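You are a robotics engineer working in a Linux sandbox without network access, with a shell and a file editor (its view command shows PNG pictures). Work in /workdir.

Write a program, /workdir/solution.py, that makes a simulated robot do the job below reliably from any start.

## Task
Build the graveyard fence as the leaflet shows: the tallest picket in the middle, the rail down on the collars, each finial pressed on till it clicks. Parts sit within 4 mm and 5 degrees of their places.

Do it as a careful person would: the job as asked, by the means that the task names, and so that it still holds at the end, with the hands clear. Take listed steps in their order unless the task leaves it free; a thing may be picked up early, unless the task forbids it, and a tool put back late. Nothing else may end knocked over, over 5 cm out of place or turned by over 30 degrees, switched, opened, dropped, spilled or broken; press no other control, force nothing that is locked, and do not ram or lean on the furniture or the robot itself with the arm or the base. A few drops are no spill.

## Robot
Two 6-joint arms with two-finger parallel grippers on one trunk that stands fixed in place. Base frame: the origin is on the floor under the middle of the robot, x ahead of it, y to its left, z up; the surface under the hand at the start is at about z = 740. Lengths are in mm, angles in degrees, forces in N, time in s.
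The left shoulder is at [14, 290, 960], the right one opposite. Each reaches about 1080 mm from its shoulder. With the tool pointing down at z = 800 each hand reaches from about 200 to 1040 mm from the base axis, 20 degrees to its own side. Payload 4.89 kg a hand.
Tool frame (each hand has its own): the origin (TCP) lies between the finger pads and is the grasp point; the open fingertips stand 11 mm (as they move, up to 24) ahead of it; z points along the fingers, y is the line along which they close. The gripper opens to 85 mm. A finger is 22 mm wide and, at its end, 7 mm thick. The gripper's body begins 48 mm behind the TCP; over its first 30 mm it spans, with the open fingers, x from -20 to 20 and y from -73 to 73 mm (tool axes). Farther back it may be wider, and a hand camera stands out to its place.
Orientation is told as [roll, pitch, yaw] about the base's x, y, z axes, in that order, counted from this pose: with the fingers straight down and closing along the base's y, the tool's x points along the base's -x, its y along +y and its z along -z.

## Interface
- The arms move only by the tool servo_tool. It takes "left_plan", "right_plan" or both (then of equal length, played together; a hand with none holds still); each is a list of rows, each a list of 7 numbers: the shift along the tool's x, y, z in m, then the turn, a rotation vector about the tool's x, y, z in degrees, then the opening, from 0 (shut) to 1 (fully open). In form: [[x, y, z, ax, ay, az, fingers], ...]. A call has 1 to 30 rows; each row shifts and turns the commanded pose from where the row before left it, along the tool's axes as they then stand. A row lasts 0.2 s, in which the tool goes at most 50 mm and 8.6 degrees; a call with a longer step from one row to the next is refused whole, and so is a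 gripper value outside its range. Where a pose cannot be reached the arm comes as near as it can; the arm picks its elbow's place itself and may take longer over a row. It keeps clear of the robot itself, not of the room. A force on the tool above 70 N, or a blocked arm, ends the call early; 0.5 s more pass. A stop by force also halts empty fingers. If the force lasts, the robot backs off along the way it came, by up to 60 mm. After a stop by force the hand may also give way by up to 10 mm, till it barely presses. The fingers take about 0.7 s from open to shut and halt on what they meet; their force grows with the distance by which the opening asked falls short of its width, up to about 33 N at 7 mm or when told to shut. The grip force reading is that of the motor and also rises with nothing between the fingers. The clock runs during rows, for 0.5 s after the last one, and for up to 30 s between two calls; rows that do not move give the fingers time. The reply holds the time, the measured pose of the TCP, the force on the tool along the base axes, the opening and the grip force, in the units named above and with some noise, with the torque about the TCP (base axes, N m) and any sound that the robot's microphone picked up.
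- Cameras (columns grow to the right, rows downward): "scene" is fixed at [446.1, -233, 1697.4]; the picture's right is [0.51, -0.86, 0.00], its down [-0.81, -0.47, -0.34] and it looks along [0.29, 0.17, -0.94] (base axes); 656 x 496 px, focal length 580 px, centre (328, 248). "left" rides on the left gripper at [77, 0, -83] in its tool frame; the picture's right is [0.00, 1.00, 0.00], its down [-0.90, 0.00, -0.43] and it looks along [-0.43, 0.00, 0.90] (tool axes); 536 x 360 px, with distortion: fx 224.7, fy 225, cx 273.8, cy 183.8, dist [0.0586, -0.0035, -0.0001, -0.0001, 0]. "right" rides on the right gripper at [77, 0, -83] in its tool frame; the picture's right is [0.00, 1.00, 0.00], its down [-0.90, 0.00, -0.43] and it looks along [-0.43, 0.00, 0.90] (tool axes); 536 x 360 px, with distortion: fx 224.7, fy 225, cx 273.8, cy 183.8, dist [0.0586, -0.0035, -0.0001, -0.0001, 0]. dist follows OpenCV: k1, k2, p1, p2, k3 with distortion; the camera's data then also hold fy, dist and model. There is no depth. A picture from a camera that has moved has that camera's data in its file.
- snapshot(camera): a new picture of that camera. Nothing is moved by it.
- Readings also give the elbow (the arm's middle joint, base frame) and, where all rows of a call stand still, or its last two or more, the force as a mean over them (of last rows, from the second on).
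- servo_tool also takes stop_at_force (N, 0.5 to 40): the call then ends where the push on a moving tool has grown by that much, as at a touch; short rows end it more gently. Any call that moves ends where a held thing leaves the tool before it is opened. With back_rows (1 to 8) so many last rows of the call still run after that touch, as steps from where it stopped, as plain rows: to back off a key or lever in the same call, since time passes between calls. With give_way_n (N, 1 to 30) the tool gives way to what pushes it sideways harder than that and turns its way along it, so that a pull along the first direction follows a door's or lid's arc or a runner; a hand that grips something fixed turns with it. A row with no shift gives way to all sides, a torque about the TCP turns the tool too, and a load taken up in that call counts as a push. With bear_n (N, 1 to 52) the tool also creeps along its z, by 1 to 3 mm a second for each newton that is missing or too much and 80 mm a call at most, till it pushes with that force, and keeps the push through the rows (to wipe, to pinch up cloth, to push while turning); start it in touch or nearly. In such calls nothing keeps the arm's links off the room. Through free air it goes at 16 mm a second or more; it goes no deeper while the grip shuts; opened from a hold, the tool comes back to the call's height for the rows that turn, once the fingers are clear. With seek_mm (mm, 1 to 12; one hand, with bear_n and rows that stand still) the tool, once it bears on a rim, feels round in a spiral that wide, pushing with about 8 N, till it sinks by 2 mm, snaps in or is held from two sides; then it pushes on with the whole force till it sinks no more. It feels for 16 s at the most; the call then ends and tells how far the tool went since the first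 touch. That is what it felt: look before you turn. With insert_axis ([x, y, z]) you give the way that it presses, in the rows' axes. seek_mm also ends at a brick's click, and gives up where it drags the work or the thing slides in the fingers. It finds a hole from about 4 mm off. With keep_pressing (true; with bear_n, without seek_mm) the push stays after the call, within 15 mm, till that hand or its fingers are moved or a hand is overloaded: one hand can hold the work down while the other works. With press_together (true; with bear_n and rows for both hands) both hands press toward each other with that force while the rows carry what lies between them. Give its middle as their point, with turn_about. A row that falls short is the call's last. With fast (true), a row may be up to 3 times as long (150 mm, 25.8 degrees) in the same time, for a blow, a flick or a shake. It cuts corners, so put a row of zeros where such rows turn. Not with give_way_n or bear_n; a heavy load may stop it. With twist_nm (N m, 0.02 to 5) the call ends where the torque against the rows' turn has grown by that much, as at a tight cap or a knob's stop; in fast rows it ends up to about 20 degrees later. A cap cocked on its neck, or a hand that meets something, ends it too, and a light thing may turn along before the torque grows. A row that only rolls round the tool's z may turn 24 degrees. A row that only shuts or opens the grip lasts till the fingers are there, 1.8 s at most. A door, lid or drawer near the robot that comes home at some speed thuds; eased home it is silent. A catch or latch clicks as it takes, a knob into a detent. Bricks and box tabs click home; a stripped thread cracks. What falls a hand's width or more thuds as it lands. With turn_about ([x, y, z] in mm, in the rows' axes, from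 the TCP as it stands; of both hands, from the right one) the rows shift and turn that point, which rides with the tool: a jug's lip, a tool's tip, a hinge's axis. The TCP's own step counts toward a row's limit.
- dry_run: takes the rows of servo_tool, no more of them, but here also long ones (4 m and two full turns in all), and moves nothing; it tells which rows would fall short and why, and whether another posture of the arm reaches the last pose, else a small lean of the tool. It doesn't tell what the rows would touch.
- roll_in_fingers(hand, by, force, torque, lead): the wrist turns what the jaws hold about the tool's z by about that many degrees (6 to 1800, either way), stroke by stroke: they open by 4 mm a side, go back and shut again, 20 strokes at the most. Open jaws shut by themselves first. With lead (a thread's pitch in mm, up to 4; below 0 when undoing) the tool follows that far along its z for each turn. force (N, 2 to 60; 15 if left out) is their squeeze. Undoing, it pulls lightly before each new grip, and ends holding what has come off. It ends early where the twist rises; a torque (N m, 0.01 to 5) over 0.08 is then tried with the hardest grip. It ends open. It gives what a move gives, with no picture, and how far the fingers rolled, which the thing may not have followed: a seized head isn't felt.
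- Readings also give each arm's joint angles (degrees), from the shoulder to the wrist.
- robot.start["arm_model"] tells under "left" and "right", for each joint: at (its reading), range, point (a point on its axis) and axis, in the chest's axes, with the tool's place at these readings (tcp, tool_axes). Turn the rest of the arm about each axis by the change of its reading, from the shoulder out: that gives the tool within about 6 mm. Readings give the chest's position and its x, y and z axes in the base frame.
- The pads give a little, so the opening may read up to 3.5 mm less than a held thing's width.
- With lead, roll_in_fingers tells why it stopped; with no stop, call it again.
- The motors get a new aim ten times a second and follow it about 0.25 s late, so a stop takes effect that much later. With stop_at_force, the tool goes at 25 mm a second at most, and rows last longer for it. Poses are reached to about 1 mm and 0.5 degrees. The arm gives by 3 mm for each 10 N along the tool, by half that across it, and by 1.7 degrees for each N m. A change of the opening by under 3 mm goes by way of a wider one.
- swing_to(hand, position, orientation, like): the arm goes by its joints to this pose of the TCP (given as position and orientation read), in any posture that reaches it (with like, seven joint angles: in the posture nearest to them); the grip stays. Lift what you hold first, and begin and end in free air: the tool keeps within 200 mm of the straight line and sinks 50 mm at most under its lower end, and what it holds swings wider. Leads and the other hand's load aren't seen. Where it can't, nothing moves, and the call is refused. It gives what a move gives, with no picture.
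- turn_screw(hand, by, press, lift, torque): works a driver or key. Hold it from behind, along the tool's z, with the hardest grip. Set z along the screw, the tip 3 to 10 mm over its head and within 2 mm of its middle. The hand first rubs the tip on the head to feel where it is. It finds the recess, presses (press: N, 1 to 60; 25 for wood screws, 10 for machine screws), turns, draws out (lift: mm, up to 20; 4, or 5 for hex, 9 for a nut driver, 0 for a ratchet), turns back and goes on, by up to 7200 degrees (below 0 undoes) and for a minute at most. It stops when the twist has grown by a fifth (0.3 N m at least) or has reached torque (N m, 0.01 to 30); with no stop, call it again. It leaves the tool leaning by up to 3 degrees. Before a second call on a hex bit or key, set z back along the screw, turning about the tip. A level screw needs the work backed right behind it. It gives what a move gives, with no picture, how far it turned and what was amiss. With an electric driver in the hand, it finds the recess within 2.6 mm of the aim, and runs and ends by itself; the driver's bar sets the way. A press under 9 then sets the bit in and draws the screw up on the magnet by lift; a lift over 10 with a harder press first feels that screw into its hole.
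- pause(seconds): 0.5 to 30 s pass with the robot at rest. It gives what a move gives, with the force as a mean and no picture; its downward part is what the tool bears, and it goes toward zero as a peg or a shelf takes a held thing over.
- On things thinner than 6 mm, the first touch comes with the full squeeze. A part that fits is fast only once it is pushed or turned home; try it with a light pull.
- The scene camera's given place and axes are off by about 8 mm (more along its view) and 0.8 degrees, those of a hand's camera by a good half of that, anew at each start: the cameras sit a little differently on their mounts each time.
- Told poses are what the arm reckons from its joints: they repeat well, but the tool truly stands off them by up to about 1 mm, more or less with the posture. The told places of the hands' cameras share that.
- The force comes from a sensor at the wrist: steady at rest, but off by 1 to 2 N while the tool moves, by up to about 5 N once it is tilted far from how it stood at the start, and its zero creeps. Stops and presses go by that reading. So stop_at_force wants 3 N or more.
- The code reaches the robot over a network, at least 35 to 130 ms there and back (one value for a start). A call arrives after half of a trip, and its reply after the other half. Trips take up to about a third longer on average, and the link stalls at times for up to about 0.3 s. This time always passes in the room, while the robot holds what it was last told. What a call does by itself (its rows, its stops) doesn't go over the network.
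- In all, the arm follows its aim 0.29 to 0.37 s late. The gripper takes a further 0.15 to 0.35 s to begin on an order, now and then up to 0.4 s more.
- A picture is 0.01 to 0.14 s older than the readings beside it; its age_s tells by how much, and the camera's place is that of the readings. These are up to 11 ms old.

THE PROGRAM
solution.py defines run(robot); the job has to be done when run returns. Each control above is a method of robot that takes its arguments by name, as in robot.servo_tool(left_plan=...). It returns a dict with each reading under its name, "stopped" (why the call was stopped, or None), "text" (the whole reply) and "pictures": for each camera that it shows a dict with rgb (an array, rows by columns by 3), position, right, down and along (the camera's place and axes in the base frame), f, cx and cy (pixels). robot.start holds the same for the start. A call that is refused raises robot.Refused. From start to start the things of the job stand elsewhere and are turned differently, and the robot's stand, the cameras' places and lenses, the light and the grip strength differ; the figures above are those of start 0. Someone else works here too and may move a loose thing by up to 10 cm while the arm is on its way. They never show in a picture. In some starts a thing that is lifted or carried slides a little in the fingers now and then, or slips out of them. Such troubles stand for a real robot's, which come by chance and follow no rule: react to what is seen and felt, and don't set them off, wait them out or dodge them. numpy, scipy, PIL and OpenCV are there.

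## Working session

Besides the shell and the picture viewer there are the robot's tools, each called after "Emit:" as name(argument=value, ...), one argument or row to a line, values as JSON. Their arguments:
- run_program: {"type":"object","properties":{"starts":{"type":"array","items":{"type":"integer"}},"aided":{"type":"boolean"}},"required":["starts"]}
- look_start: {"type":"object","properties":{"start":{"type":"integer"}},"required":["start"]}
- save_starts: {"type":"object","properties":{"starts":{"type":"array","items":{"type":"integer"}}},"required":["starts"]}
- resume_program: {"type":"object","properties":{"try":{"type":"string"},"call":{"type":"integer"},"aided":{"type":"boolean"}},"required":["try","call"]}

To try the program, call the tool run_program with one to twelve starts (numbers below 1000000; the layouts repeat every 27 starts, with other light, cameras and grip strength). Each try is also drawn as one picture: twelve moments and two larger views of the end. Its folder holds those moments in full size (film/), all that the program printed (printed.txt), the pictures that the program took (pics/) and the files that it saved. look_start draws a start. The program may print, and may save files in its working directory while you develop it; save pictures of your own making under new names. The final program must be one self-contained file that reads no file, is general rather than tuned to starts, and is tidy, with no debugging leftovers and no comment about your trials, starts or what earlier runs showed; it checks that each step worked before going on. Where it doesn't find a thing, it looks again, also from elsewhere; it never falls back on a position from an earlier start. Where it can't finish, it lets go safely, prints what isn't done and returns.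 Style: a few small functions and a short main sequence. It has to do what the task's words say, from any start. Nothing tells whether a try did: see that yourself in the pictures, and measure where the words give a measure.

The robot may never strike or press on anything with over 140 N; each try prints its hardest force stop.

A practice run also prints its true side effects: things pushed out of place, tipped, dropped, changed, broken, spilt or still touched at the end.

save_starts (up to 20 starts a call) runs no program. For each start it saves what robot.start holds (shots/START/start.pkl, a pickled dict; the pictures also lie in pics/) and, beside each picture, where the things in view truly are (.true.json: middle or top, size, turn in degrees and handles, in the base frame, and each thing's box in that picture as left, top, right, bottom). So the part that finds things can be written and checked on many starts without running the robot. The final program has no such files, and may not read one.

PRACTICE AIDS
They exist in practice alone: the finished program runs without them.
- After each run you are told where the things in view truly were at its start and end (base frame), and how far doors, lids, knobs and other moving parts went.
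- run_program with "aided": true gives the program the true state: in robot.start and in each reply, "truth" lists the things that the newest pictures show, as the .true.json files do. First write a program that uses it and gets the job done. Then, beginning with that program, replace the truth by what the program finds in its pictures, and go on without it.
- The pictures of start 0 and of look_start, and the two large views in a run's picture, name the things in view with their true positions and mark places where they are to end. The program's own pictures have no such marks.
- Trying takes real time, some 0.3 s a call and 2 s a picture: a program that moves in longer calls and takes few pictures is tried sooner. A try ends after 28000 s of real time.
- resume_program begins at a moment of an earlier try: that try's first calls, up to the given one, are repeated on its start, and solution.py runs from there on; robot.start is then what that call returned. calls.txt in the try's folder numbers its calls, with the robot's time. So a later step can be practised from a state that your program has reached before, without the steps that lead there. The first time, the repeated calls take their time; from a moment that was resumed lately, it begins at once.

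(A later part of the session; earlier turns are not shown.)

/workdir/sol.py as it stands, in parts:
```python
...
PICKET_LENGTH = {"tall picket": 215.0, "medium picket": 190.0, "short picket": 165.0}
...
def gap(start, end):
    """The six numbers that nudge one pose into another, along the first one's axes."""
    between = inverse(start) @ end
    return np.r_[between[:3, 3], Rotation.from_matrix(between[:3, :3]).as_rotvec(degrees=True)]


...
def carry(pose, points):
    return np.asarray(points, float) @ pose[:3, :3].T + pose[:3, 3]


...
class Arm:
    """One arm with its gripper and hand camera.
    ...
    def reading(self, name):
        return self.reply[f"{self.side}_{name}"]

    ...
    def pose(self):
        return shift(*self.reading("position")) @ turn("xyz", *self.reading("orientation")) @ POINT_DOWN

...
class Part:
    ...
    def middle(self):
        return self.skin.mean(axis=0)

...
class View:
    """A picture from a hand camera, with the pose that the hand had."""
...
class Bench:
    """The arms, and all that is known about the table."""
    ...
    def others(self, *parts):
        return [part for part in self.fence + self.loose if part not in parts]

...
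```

```bash
cd /workdir && df -h . | tail -1 && cat > dev.py <<'E'


# ================= dev logging
import pickle, time, traceback, builtins
np.set_printoptions(precision=1, suppress=True, linewidth=200)
LOG = open('log.txt', 'w'); REC = []; LAST = {}
def log(*a):
    builtins.print(*a, file=LOG, flush=True)
def print(*a):
    log('PRINT', *a); builtins.print(*[str(x)[:110] for x in a])
def _things(r):
    t = r.get('truth') or []
    return t if isinstance(t, list) else t['things']
def _err(p):
    ts = [t for t in LAST.get('truth', []) if p.name in t['name']]
    if not ts: return ''
    c = carry(p.pose, (0, 0, {'sill': 20, 'rail': 7, 'finial': 28}.get(p.name) or PICKET_LENGTH[p.name] / 2))
    t = min(ts, key=lambda t: np.linalg.norm(c - t['centre']))
    return 'err %s tilt %.1f/%s' % (c - t['centre'], np.degrees(np.arccos(np.clip(p.pose[2, 2], -1, 1))), t['tilt'])
_send = Arm.send
def send(self, rows, **o):
    s = _send(self, rows, **o); r = self.reply; LAST['n'] = LAST.get('n', 0) + 1
    if o or s or r.get('heard') or len(rows) > 1:
        log('   send', LAST['n'], self.side[0], len(rows), o or '', 't%.0f' % r['clock'], np.array(self.reading('position')), 'F', np.array(self.reading('force')), 'w', self.reading('grip_width'), r.get('heard') or '', (s or '')[:90] if s and 'as was asked' not in s else 'TOUCH' if s else '')
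    return s
Arm.send = send
def look(self):
    self.send([np.zeros(6)]); r = self.robot.snapshot(camera=self.side); LAST['n'] += 1; LAST['truth'] = _things(r)
    v = View(self, r['pictures'][self.side]); v.n = len(REC)
    REC.append(dict(side=self.side, pic=dict(r['pictures'][self.side]), T=self.pose, w=self.reading('grip_width'), truth=LAST['truth'], mount=self.mount, wood=self.wood,
                    load=self.load and (self.load.name, self.hold), parts=[(p.name, p.pose) for p in LAST['bench'].others()]))
    log('  look', v.n, 'call', LAST['n']); return v
Arm.look = look
_fit = fit
def fit(part, views, *a, **k):
    b = part.pose; c = _fit(part, views, *a, **k)
    if not LAST.get('quiet'): log('  fit', part.name, [v.n for v in views], int(c[0]), int(c[1]), 'moved', gap(b, part.pose), _err(part))
    return c
_fp = find_parts
def find_parts(names, views, known):
    LAST['quiet'] = 1; f = _fp(names, views, known); LAST['quiet'] = 0
    log('found', len(f), 'of', len(names), *['%s%s%s' % (p.name[0], p.middle.round().astype(int), '' if p.kind != 'finial' or p.upright else 'lying') for p in f]); return f
def _wrap(name, say):
    f = globals()[name]
    def g(*a, **k):
        log(name.upper(), say(*a)); return f(*a, **k)
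    globals()[name] = g
_wrap('take', lambda b, p: '%s %s cost %.1f at %s lean %.0f grasp %s' % (p.part.name, p.arm.side, p.cost, p.part.middle, np.degrees(np.arccos(-p.grasp[2, 2])), p.grasp[:3, 3]))
_wrap('install', lambda b, s, a, g: str(s))
_wrap('set_down', lambda b, a, p: str(p[:3, 3]))
_wrap('set_aside', lambda b, p: p.name)
_init = Bench.__init__
def init(self, robot): _init(self, robot); LAST['bench'] = self
Bench.__init__ = init
_run = run
def run(robot):
    t0 = time.time()
    try: _run(robot)
    except Exception: log(traceback.format_exc()); print('CRASH', traceback.format_exc().splitlines()[-1])
    for a in LAST['bench'].arms: log('mount', gap(a.told_mount, a.mount))
    log('real', time.time() - t0, 'cpu', time.process_time())
    pickle.dump(REC, open('rec.pkl', 'wb'))
E
cat > build.sh <<'E'
#!/bin/sh
cd /workdir && cat src/*.py > sol.py && python3 -c "import sol" && if [ "$1" = final ]; then cp sol.py solution.py; else cat sol.py dev.py > solution.py; fi
E
./build.sh
```

```text
/dev/vda        252G  1.7G   80G   3% /
```

Emit:
run_program(
  starts=[9],
  aided=true,
)

```text
start 9: the program ran to its end; ended at 1355 s after 607 calls; force stops 0; side effects: none; picture: runs/008_start9/film.png
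truly, at the start (base frame, mm): fence sill middle [760.0, -54.0, 760.0], turned -90.0 degrees; short picket middle [530.0, 145.0, 765.0], turned -90.0 degrees; medium picket middle [543.0, 45.0, 765.0], turned -90.0 degrees; tall picket middle [555.0, 195.0, 765.0], turned -90.0 degrees; medium picket middle [543.0, 95.0, 765.0], turned -90.0 degrees; short picket middle [531.0, -5.0, 765.0], turned -90.0 degrees; fence rail middle [619.0, -209.0, 764.0], turned -90.0 degrees; finial middle [480.0, -317.0, 777.0], turned 93.0 degrees; finial middle [539.0, -263.0, 777.0], turned 90.0 degrees; finial middle [410.0, -187.0, 768.0], turned 141.0 degrees; finial middle [463.0, -146.0, 777.0], turned 75.0 degrees; finial middle [412.0, -21.0, 768.0], turned 108.0 degrees; blue jeans middle [620.0, 379.0, 804.0], its own corners (two of the hem, then the upper outer ends) [[576.0, 293.0, 807.0], [552.0, 316.0, 808.0], [715.0, 360.0, 812.0], [713.0, 347.0, 819.0]], the middle of its top edge [721.0, 469.0, 809.0], 25% lying open; folded blue jeans middle [611.0, 379.0, 779.0], turned -89.0 degrees; orange t-shirt middle [602.0, -521.0, 793.0], its own corners (two of the hem, then the upper outer ends) [[722.0, -501.0, 795.0], [718.0, -566.0, 790.0], [631.0, -592.0, 791.0], [636.0, -450.0, 793.0]], the middle of its top edge [727.0, -522.0, 789.0], 27% lying open; folded blue jeans middle [617.0, 389.0, 753.0], turned -91.0 degrees
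truly, at the end (base frame, mm): fence sill middle [760.0, -54.0, 760.0], turned -90.0 degrees; short picket middle [761.0, 78.0, 831.0], turned -95.0 degrees; medium picket middle [759.0, -120.0, 844.0], turned -71.0 degrees; tall picket middle [760.0, -54.0, 856.0], turned -121.0 degrees; medium picket middle [760.0, 12.0, 844.0], turned -108.0 degrees; short picket middle [759.0, -186.0, 831.0], turned -84.0 degrees; fence rail middle [759.0, -54.0, 864.0], turned -91.0 degrees; finial middle [480.0, -317.0, 777.0], turned 93.0 degrees; finial middle [539.0, -263.0, 777.0], turned 90.0 degrees; finial middle [761.0, 78.0, 926.0], turned 171.0 degrees; finial middle [463.0, -146.0, 777.0], turned 75.0 degrees; finial middle [759.0, -186.0, 926.0], turned 78.0 degrees; orange t-shirt middle [602.0, -521.0, 793.0], its own corners (two of the hem, then the upper outer ends) [[722.0, -501.0, 795.0], [718.0, -566.0, 790.0], [631.0, -592.0, 791.0], [636.0, -450.0, 793.0]], the middle of its top edge [727.0, -522.0, 789.0], 27% lying open; blue jeans middle [620.0, 379.0, 804.0], its own corners (two of the hem, then the upper outer ends) [[576.0, 293.0, 807.0], [552.0, 316.0, 808.0], [715.0, 360.0, 812.0], [713.0, 347.0, 819.0]], the middle of its top edge [721.0, 469.0, 809.0], 25% lying open; folded orange t-shirt middle [611.0, -528.0, 771.0], turned -89.0 degrees; folded blue jeans middle [611.0, 379.0, 779.0], turned -89.0 degrees
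Setback: no free way for the right hand
Setback: the short picket cannot be moved
Setback: no free way for the left hand
Setback: the short picket cannot be moved
Setback: the short picket cannot be moved
Setback: the short picket cannot be moved
Setback: the short picket cannot be moved
Setback: no free way for the left hand
Setback: no free way for the left hand
Setback: the short picket cannot be moved
Setback: the short picket cannot be moved
Setback: the short picket cannot be moved
Not done: short picket at hole 1, short picket at hole 5, finial at hole 4, finial at hole 2, finial at hole 3
```

```bash
cd /workdir && sed -n 1,75p runs/008_start9/log.txt | cut -c1-190; echo ...; awk '/INSTALL .*rail/{f=1} f{print; n++} n>75{exit}' runs/008_start9/log.txt | cut -c1-170; tail -3 runs/008_start9/log.txt
```

```text
   send 1 r 15  t4 [ 379.7 -520.3 1099.6] F [0.4 0.2 0.6] w 85.2  
   send 2 l 11  t7 [ 519.6  229.8 1069.8] F [ 0.3 -1.   0.2] w 85.2  
  look 0 call 5
   send 6 l 15  t12 [ 760.1  200.1 1070.2] F [-0.2  0.5  0.4] w 85.2  
  look 1 call 9
   send 10 l 16  t18 [ 539.9    0.6 1069.8] F [ 0.8 -0.3  0.1] w 85.2  
  look 2 call 13
   send 14 l 25  t26 [ 381.   518.9 1098.9] F [-0.1 -0.3  0.2] w 85.2  
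   send 15 r 26  t32 [ 760.2  -61.  1069.4] F [0.  0.3 0. ] w 85.2  
  look 3 call 18
   send 19 r 16  t38 [ 760.2 -350.  1071. ] F [-0.2  0.3 -0.1] w 85.2  
  look 4 call 22
   send 23 r 15  t44 [ 520.  -420.1 1070.5] F [0.1 0.4 0.2] w 85.2  
  look 5 call 26
   send 27 r 16  t50 [ 499.9 -130.1 1070.7] F [ 0.  -0.1  0.2] w 85.2  
  look 6 call 30
found 1 of 1 s[759 -57 761]
   send 31 r 20  t61 [ 378.1 -518.8 1100.7] F [0.  0.5 0.1] w 85.2  
   send 32 l 30  t68 [773.4 -65.6 982.2] F [-0.5 -0.5  0.5] w 85.2  
  look 7 call 34
   send 35 l 16  t73 [740.  -12.6 924.3] F [-1.2 -0.2  0.8] w 85.2  
  look 8 call 37
   send 38 l 16  t78 [699.3 -26.5 885.2] F [-2.1 -0.4  0.2] w 85.2  
  look 9 call 40
   send 41 l 16  t83 [711.4 -66.1 924.6] F [-1.4 -0.7  0.7] w 85.2  
  look 10 call 43
  fit sill [7, 8, 9, 10] 1028 23 moved [ 3.5 -0.1 -0.2  0.  -0.  -0.2] err [-0.5  0.2 -0.2] tilt 0.0/0
   send 44 l 30  t92 [ 382.7  520.5 1101.3] F [ 0.  -0.5 -0.9] w 85.2  
   send 45 r 27  t98 [774.  -46.5 980.2] F [ 0.5 -0.1  0.3] w 85.2  
  look 11 call 47
   send 48 r 16  t103 [712.2 -40.3 924.3] F [ 0.9 -0.4  0.2] w 85.2  
  look 12 call 50
   send 51 r 16  t108 [697.4 -79.4 884.7] F [ 1.5 -1.4 -0.1] w 85.2  
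  look 13 call 53
   send 54 r 16  t113 [735.7 -96.1 924.2] F [ 1.  -0.5  0. ] w 85.2  
  look 14 call 56
  fit sill [11, 12, 13, 14] 1059 8 moved [ 0.8 -0.1  0.2  0.   0.  -0. ] err [-0.4  1.  -0. ] tilt 0.0/0
  fit tall picket [0, 1, 2, 3, 4, 5, 6] 162 980 moved [-0.4  0.7  8.8  2.3 -2.  -0. ] err [ 208.3 -252.2   99.6] tilt 3.1/90
  fit medium picket [0, 1, 2, 3, 4, 5, 6] 199 978 moved [-1.1 -0.5  1.4 -1.9  0.9  0. ] err [ 213.6 -163.6   79.7] tilt 2.0/90
  fit medium picket [0, 1, 2, 3, 4, 5, 6] 138 695 moved [-1.1  0.1  0.2 -0.5  0.7 -0. ] err [216.3 -31.9  78.7] tilt 0.8/90
  fit short picket [0, 1, 2, 3, 4, 5, 6] 130 534 moved [-1.2  0.5  2.9  0.8  1.8  0. ] err [ 228.3 -178.6   68.8] tilt 2.0/90
  fit short picket [0, 1, 2, 3, 4, 5, 6] 103 512 moved [-0.8 -0.2 -8.3 -0.8 -1.   0. ] err [229.6 -68.3  57.6] tilt 1.3/90
  fit rail [0, 1, 2, 3, 4, 5, 6] 19 627 moved [-0.3 -0.3  8.1 -0.  -0.6 -0.2] err [141.  155.6 108.1] tilt 0.6/0
  fit finial [0, 1, 2, 3, 4, 5, 6] 3 400 moved [-0.1 -0.4  8.9  0.1 -0.   0. ] err [349.2  99.9 166.9] tilt 0.2/0
  fit finial [0, 1, 2, 3, 4, 5, 6] 14 272 moved [ 0.3  0.  -1.2 -0.   0.1  0. ] err [219.7  78.3 147.7] tilt 0.1/0
  fit finial [0, 1, 2, 3, 4, 5, 6] 6 347 moved [ 0.2  0.3 -7.3 -0.1  0.  -0. ] err [296.9 159.1 166.6] tilt 0.0/0
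  fit finial [0, 1, 2, 3, 4, 5, 6] 4 373 moved [  0.2   0.5 -12.4  -0.1   0.1  -0. ] err [219.6 144.2 161.5] tilt 0.1/0
  fit finial [0, 1, 2, 3, 4, 5, 6] 0 189 moved [ 0. -0.  0. -0.  0.  0.] err [220.8 210.  199. ] tilt 0.0/0
found 11 of 11 m[543  46 765] t[554 195 765] s[532  -4 765] m[542  96 765] r[ 619 -209  763] s[532 146 765] f[ 463 -146  772] f[412 -20 763] f[ 410 -186  763] f[ 539 -263  772] f[ 480 -317  
TAKE tall picket left cost 0.5 at [553.7 195.4 765. ] lean 58 grasp [-12.7   0.   79.9]
   send 58 r 26  t141 [ 380.9 -519.8 1102.1] F [0.4 0.2 0.4] w 85.2  
   send 59 l 22  t146 [569.7 195.3 845.3] F [ 2.8 -1.1 -0.6] w 34.4  
  look 15 call 61
  fit tall picket [15] 234 12 moved [ 1.7  0.1 -0.1  0.1 -0.9 -0.1] err [-0.   0.4 -0.1] tilt 89.2/90
  fit tall picket [15] 234 12 moved [ 0.1 -0.  -0.  -0.  -0.1 -0.1] err [-0.1  0.4 -0.1] tilt 89.2/90
   send 62 l 4  t149 [544.8 196.  807.4] F [ 2.2 -1.2 -0.1] w 34.4  
   send 63 l 8 {'stop_at_force': 6} t151 [528.1 195.2 777.2] F [ 2.6 -0.6 -0.2] w 34.4  
  look 16 call 65
  fit tall picket [16] 134 20 moved [-0.1 -0.2  0.3 -0.1  0.1 -0.3] err [ 0.2  0.4 -0.1] tilt 89.2/90
  fit tall picket [15, 16] 360 39 moved [-0.3  0.1 -0.1  0.1 -0.1 -0.3] err [0.1 0.4 0.3] tilt 89.1/90
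   send 66 l 2  t153 [526.7 195.3 776.9] F [ 2.5 -1.2 -0.4] w 34.4  
   send 67 l 2  t155 [527.5 195.9 778.1] F [ 2.5 -0.7 -0.4] w 34.4  
   send 68 l 2  t156 [527.9 195.3 777.1] F [ 1.8 -0.6 -0.7] w 34.4  
   send 70 l 6  t159 [527.6 195.  827.8] F [ 2.6 -1.5 -0.9] w 15.5  
INSTALL ('tall picket', 0)
   send 71 l 23  t164 [698.1 -46.1 874.8] F [-2.   0.4  0.6] w 15.5  
  look 17 call 73
  fit tall picket [17] 85 3 moved [-1.4  0.2 -0.6  0.1  0.9 -0. ] err [ 0.2  0.3 -0.1] tilt 0.9/2
  fit sill [17] 124 1 moved [ 0.1  0.2 -0.1  0.   0.  -0.1] err [-0.6  1.1 -0.2] tilt 0.0/0
   send 74 l 5  t168 [748.7 -47.2 870.6] F [-3.2  0.4 -0.1] w 15.5  
  look 18 call 76
  fit tall picket [18] 83 5 moved [-0.2  0.   0.   0.   0.2 -0. ] err [-0.3  0.3 -0.2] tilt 0.2/1
  fit sill [17, 18] 231 1 moved [-0.2  0.2  0.1  0.  -0.   0.1] err [-0.8  0.9 -0.1] tilt 0.1/0
   send 77 l 2  t170 [748.2 -46.4 863.2] F [-2.3  0.6  0.1] w 15.5  
   send 78 l 9 {'stop_at_force': 8} t171 [748.4 -47.4 856.4] F [-2.7  0.5  1.1] w 15.5  TOUCH
...
INSTALL ('rail', 0)
   send 207 l 15  t387 [ 710.1   60.4 1002.7] F [ 0.2 -1.4 -0.4] w 31.9  
  look 43 call 209
  fit rail [43] 48 0 moved [-0.1 -0.2  0.2 -0.  -0.2 -0.1] err [-0.3 -0.9 -0.6] tilt 0.4/0
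  fit sill [43] 83 8 moved [-0.2  0.2  0.1  0.  -0.   0. ] err [-0.9 -0.  -0. ] tilt 0.0/0
   send 210 l 5  t390 [759.5  58.9 998.7] F [-0.1 -0.4  0.1] w 31.9  
  look 44 call 212
  fit rail [44] 52 0 moved [-0.1  0.   0.  -0.  -0.   0. ] err [-0.  -1.3 -0.1] tilt 0.2/0
  fit sill [43, 44] 149 10 moved [-0.1 -0.1 -0.3 -0.   0.  -0.1] err [-0.8 -0.1 -0.3] tilt 0.0/0
   send 213 l 2  t392 [760.8  58.7 991.9] F [-0.3 -1.5  0. ] w 31.9  
   send 214 l 2  t393 [759.4  58.9 991.3] F [ 0.9 -0.9 -0.4] w 31.9  
   send 215 l 2  t394 [760.6  58.6 991.5] F [ 0.  -0.7 -0.2] w 31.9  
   send 216 l 24 {'stop_at_force': 8} t400 [760.8  58.2 881.3] F [-0.1 -1.3  0.8] w 31.9  TOUCH
   send 218 l 6  t403 [760.8  63.6 960.8] F [ 0.9 -0.9  0.1] w 50.5  
  look 45 call 220
  fit rail [45] 132 7 moved [-0.2 -0.  -0.1  0.1  0.  -0.3] err [-0.8 -0.4 -0.4] tilt 0.1/0
TAKE finial left cost 0.0 at [ 410.3 -186.4  762.8] lean 25 grasp [-7.6  0.  35.3]
   send 222 l 24  t412 [ 382.2 -156.1  848.4] F [-0.7 -0.7  0.5] w 46.5  
  look 46 call 224
  fit finial [46] 101 10 moved [ 0.4 -0.6 -0.2  0.   0.   0.1] err [ 0.1 -0.1 -0.5] tilt 0.0/0
  fit finial [46] 101 10 moved [ 0.2 -0.  -0.2  0.   0.   0.1] err [ 0.2 -0.3 -0.7] tilt 0.0/0
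   send 225 l 4  t415 [ 395.3 -170.7  805.8] F [-1.  -0.6  0.6] w 45.9  
   send 226 l 8 {'stop_at_force': 6} t417 [ 405.2 -181.   775.1] F [-1.1 -0.3  1.1] w 45.9  
  look 47 call 228
  fit finial [47] 82 31 moved [ 0.5  0.3 -0.1  0.   0.  -0.5] err [ 0.8 -0.4 -0.8] tilt 0.0/0
  fit finial [46, 47] 181 44 moved [-0.3 -0.1  0.1  0.   0.  -0.1] err [ 0.5 -0.3 -0.7] tilt 0.0/0
   send 229 l 2  t420 [ 405.8 -182.   775.1] F [-0.7 -0.5  1.2] w 45.9  
   send 230 l 2  t421 [ 405.1 -181.   774.1] F [-0.1 -0.7  0.9] w 45.9  
   send 231 l 2  t422 [ 405.8 -182.1  775.3] F [-1.3 -1.1  0.1] w 46.5  
   send 233 l 6  t425 [ 405.4 -181.7  825.1] F [-0.8 -0.4 -0.1] w 26.0  
INSTALL ('finial', 2)
   send 234 l 22  t430 [703.1  80.4 963.2] F [-1.6 -0.3  0.1] w 26.0  
  look 48 call 236
  fit finial [48] 53 7 moved [-0.1  0.1 -0.2 -0.  -1.5  0. ] err [ 0.6 -0.5 -0.2] tilt 1.5/0
  fit sill [48] 181 31 moved [-0.3 -0.3 -0.1  0.  -0.   0. ] err [-0.5 -0.5 -0.5] tilt 0.0/0
   send 237 l 5  t433 [754.1  78.3 958.4] F [-1.7  0.1  0.7] w 26.0  
  look 49 call 239
  fit finial [49] 50 8 moved [-0.6 -0.1  0.3 -0.2 -0.9 -0. ] err [-0.7  0.6  0.1] tilt 1.0/1
  fit sill [48, 49] 318 51 moved [-0.2 -0.6 -0.7  0.  -0.1  0.1] err [ 0.1 -0.7 -1.2] tilt 0.1/0
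   send 240 l 2  t436 [755.9  79.5 951.3] F [-1.9 -0.2  0.7] w 26.0  
   send 241 l 2  t437 [755.8  78.1 951. ] F [-1.7  0.1  0.2] w 26.0  
   send 242 l 2  t438 [755.1  78.9 951.1] F [-1.1  0.   0.8] w 26.0  
   send 243 l 6 {'stop_at_force': 8} t440 [756.2  78.9 933.7] F [-1.7 -0.3  1.8] w 26.0 snap TOUCH
   send 245 l 5  t443 [ 726.8   87.5 1007. ] F [-1.7 -0.2  0. ] w 46.8  
  look 50 call 247
  fit finial [50] 105 6 moved [ 0.7 -0.3  0.5 -0.   0.   0. ] err [ 0.2 -0.3 -0.5] tilt 0.1/0
TAKE finial right cost 0.0 at [411.8 -20.4 763. ] lean 25 grasp [-7.6  0.  35.3]
   send 249 l 25  t452 [ 380.   520.5 1100.8] F [ 0.  -0.6  0.7] w 46.5  
PRINT Setback: no free way for the right hand
   send 250 l 16  t457 [ 484.5  258.5 1069.3] F [-0.1  0.   0. ] w 46.5  
  look 51 call 253
   send 254 l 15  t463 [ 725.9  229.6 1069.7] F [-0.6 -0.9  0.3] w 85.2  
  look 52 call 257
   send 258 l 16  t469 [ 504.5   29.6 1070.3] F [ 0.  -1.5  0.2] w 85.2  
  look 53 call 261
   send 262 l 23  t476 [ 381.7  520.6 1098.2] F [ 0.  -0.6  0.1] w 85.2  
   send 263 r 26  t482 [ 725.8  -31.2 1070. ] F [-0.2 -0.1  0. ] w 45.6  
  look 54 call 266
   send 267 r 16  t489 [ 725.9 -321.1 1070.9] F [0.1 0.5 0.3] w 85.2  
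  look 55 call 270
   send 271 r 15  t495 [ 485.5 -390.4 1068.9] F [0.  0.1 0.1] w 85.2  
  look 56 call 274
   send 275 r 16  t501 [ 465.7 -101.4 1070.7] F [ 0.  -0.3  0.2] w 85.2  
  look 57 call 278
  fit sill [51, 52, 53, 54, 55, 56, 57] 1004 81 moved [ 1.2  0.1  0.9  0.  -0.1 -0.1] err [-0.1  0.5 -0.3] tilt 0.2/0
  fit tall picket [51, 52, 53, 54, 55, 56, 57] 685 59 moved [-0.1 -0.   0.8 -0.   0.3  0. ] err [-0.1  0.7  0.5] tilt 0.1/0
  fit medium picket [51, 52, 53, 54, 55, 56, 57] 609 54 moved [-0.5  0.4  0.6  0.1  0.3  0. ] err [ 0.2  0.3 -0.4] tilt 0.2/0
  fit medium picket [51, 52, 53, 54, 55, 56, 57] 645 68 moved [-0.2  0.1  0.5 -0.2  0.3 -0. ] err [ 0.   0.6 -0.1] tilt 0.2/0
  fit short picket [51, 52, 53, 54, 55, 56, 57] 375 31 moved [-0.4  0.6  1.3  0.2  0.5  0. ] err [-0.3  0.6 -0.4] tilt 0.4/0
  fit short picket [51, 52, 53, 54, 55, 56, 57] 333 61 moved [-0.2 -0.  -4.1 -0.5 -0.  -0. ] err [-0.8  0.1 -4. ] tilt 0.5/0
  fit rail [51, 52, 53, 54, 55, 56, 57] 491 66 moved [ 0.5  0.2  0.1  0.2 -0.  -0.1] err [-0.2  0.7 -0.2] tilt 0.3/0
  fit finial [51, 52, 53, 54, 55, 56, 57] 336 54 moved [ 0.3  0.6 -0.3  0.1  0.   0. ] err [-0.7  0.4 -0.2] tilt 0.2/0
  fit finial [51, 52, 53, 54, 55, 56, 57] 2 230 moved [-0.3  0.   3.3 -0.  -0.3 -0. ] err [  -2.  -264.4    2.7] tilt 0.4/0
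  fit finial [51, 52, 53, 54, 55, 56, 57] 6 315 moved [ 0.   0.1 -2.  -0.1  0.   0. ] err [ -0.7 -66.   22.9] tilt 0.2/0
  fit finial [51, 52, 53, 54, 55, 56, 57] 9 291 moved [-0.2  0.   1.  -0.  -0.1 -0. ] err [  -1.5 -198.2   25.6] tilt 0.2/0
  fit finial [51, 52, 53, 54, 55, 56, 57] 9 175 moved [ 0.2  0.3 -4.6 -0.2  0.1  0. ] err [  -1.4 -131.8   45.1] tilt 0.1/0
mount [ 2.2 -0.6  4.   0.2  0.6  0.2]
mount [ 1.8  0.5 -4.4 -0.3  0.2  0.7]
real 2945.9273433685303 cpu 1562.283992056
```

```bash
cd /workdir && grep -E "INSTALL|stop_at_force': (8|25)|PRINT|TAKE|SET_" runs/008_start9/log.txt | cut -c1-150 | head -70; grep -A3 -E "stop_at_force': 8" runs/008_start9/log.txt | grep fit | cut -c1-150; head -5 runs/008_start9/calls.txt | cut -c1-200
```

```text
TAKE tall picket left cost 0.5 at [553.7 195.4 765. ] lean 58 grasp [-12.7   0.   79.9]
INSTALL ('tall picket', 0)
   send 78 l 9 {'stop_at_force': 8} t171 [748.4 -47.4 856.4] F [-2.7  0.5  1.1] w 15.5  TOUCH
   send 83 l 9 {'stop_at_force': 8} t178 [748.6 -47.5 829.1] F [-2.8  0.   2. ] w 15.5  TOUCH
TAKE medium picket right cost 0.8 at [542.5  45.5 764.5] lean 58 grasp [-12.7   0.   79.9]
INSTALL ('medium picket', -1)
   send 111 r 9 {'stop_at_force': 8} t227 [ 745.4 -123.6  829. ] F [ 1.6 -2.1  1.2] w 15.5  TOUCH
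TAKE medium picket left cost 0.7 at [542.5  95.6 764.6] lean 58 grasp [-12.7   0.   79.9]
INSTALL ('medium picket', 1)
   send 139 l 9 {'stop_at_force': 8} t273 [747.7  15.8 828.3] F [-2.1  0.3  2.3] w 15.5  TOUCH
TAKE short picket right cost 0.7 at [531.9  -4.3 764.6] lean 50 grasp [-11.5   0.   81.6]
INSTALL ('short picket', -2)
   send 163 r 9 {'stop_at_force': 8} t316 [ 746.8 -185.8  830.7] F [ 1.2 -1.8  0.5] w 15.5  TOUCH
TAKE short picket left cost 0.6 at [531.6 145.5 764.8] lean 50 grasp [-11.5   0.   81.6]
INSTALL ('short picket', 2)
   send 189 l 9 {'stop_at_force': 8} t359 [749.5  79.3 831.5] F [-2.5  1.1  2.3] w 15.5  TOUCH
TAKE rail left cost 0.4 at [ 619.3 -208.6  763.2] lean 4 grasp [-113.3    0.    25. ]
INSTALL ('rail', 0)
   send 216 l 24 {'stop_at_force': 8} t400 [760.8  58.2 881.3] F [-0.1 -1.3  0.8] w 31.9  TOUCH
TAKE finial left cost 0.0 at [ 410.3 -186.4  762.8] lean 25 grasp [-7.6  0.  35.3]
INSTALL ('finial', 2)
   send 243 l 6 {'stop_at_force': 8} t440 [756.2  78.9 933.7] F [-1.7 -0.3  1.8] w 26.0 snap TOUCH
TAKE finial right cost 0.0 at [411.8 -20.4 763. ] lean 25 grasp [-7.6  0.  35.3]
PRINT Setback: no free way for the right hand
SET_ASIDE short picket
PRINT Setback: the short picket cannot be moved
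TAKE finial right cost 0.0 at [412.  -20.1 763.1] lean 25 grasp [-7.6  0.  35.3]
INSTALL ('finial', -2)
   send 329 r 6 {'stop_at_force': 8} t626 [ 753.7 -185.   932.6] F [ 0.  -0.4  0.7] w 25.1 snap TOUCH
TAKE finial left cost 0.0 at [ 480.3 -316.4  772. ] lean 25 grasp [-7.6  0.  35.3]
PRINT Setback: no free way for the left hand
SET_ASIDE short picket
PRINT Setback: the short picket cannot be moved
SET_ASIDE short picket
PRINT Setback: the short picket cannot be moved
SET_ASIDE short picket
PRINT Setback: the short picket cannot be moved
SET_ASIDE short picket
PRINT Setback: the short picket cannot be moved
TAKE finial left cost 0.0 at [ 480.1 -317.   772.2] lean 25 grasp [-7.6  0.  35.3]
PRINT Setback: no free way for the left hand
TAKE finial left cost 0.0 at [ 480.2 -316.4  772.1] lean 25 grasp [-7.6  0.  35.3]
PRINT Setback: no free way for the left hand
SET_ASIDE short picket
PRINT Setback: the short picket cannot be moved
SET_ASIDE short picket
PRINT Setback: the short picket cannot be moved
SET_ASIDE short picket
PRINT Setback: the short picket cannot be moved
PRINT Not done: short picket at hole 1, short picket at hole 5, finial at hole 4, finial at hole 2, finial at hole 3
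  fit tall picket [19] 84 3 moved [ 0.2 -0.   0.1 -0.  -0.2 -0. ] err [ 0.7 -0.1  0.4] tilt 0.3/0
  fit tall picket [20] 190 8 moved [ 0.   0.1 -0.  -0.1  0.   0. ] err [-0.9  0.5 -0.1] tilt 0.1/0
  fit medium picket [25] 172 17 moved [-0.1  0.3  0.7 -1.1 -0.4  0. ] err [-2.2  0.2  0. ] tilt 1.1/0
  fit medium picket [30] 183 6 moved [ 0.7 -0.1 -0.1 -0.2  0.1 -0. ] err [-0.7  0.6 -0.6] tilt 0.1/0
  fit short picket [35] 164 4 moved [-0.5  0.   0.2  0.2  0.  -0. ] err [-0.7  0.9  0.5] tilt 0.2/0
  fit short picket [40] 164 4 moved [ 0.4  0.1  0.4  0.1  0.  -0. ] err [-0.8  0.6  0.4] tilt 0.1/0
  fit rail [45] 132 7 moved [-0.2 -0.  -0.1  0.1  0.  -0.3] err [-0.8 -0.4 -0.4] tilt 0.1/0
  fit finial [50] 105 6 moved [ 0.7 -0.3  0.5 -0.   0.   0. ] err [ 0.2 -0.3 -0.5] tilt 0.1/0
  fit finial [69] 103 10 moved [-0.3  0.  -0.2 -0.2 -0.1  0. ] err [ 0.3  1.1 -0.3] tilt 0.2/0
1 3.8 s servo_tool
2 6.7 s servo_tool
3 7.6 s servo_tool
4 8.5 s servo_tool
5 8.6 s snapshot
```

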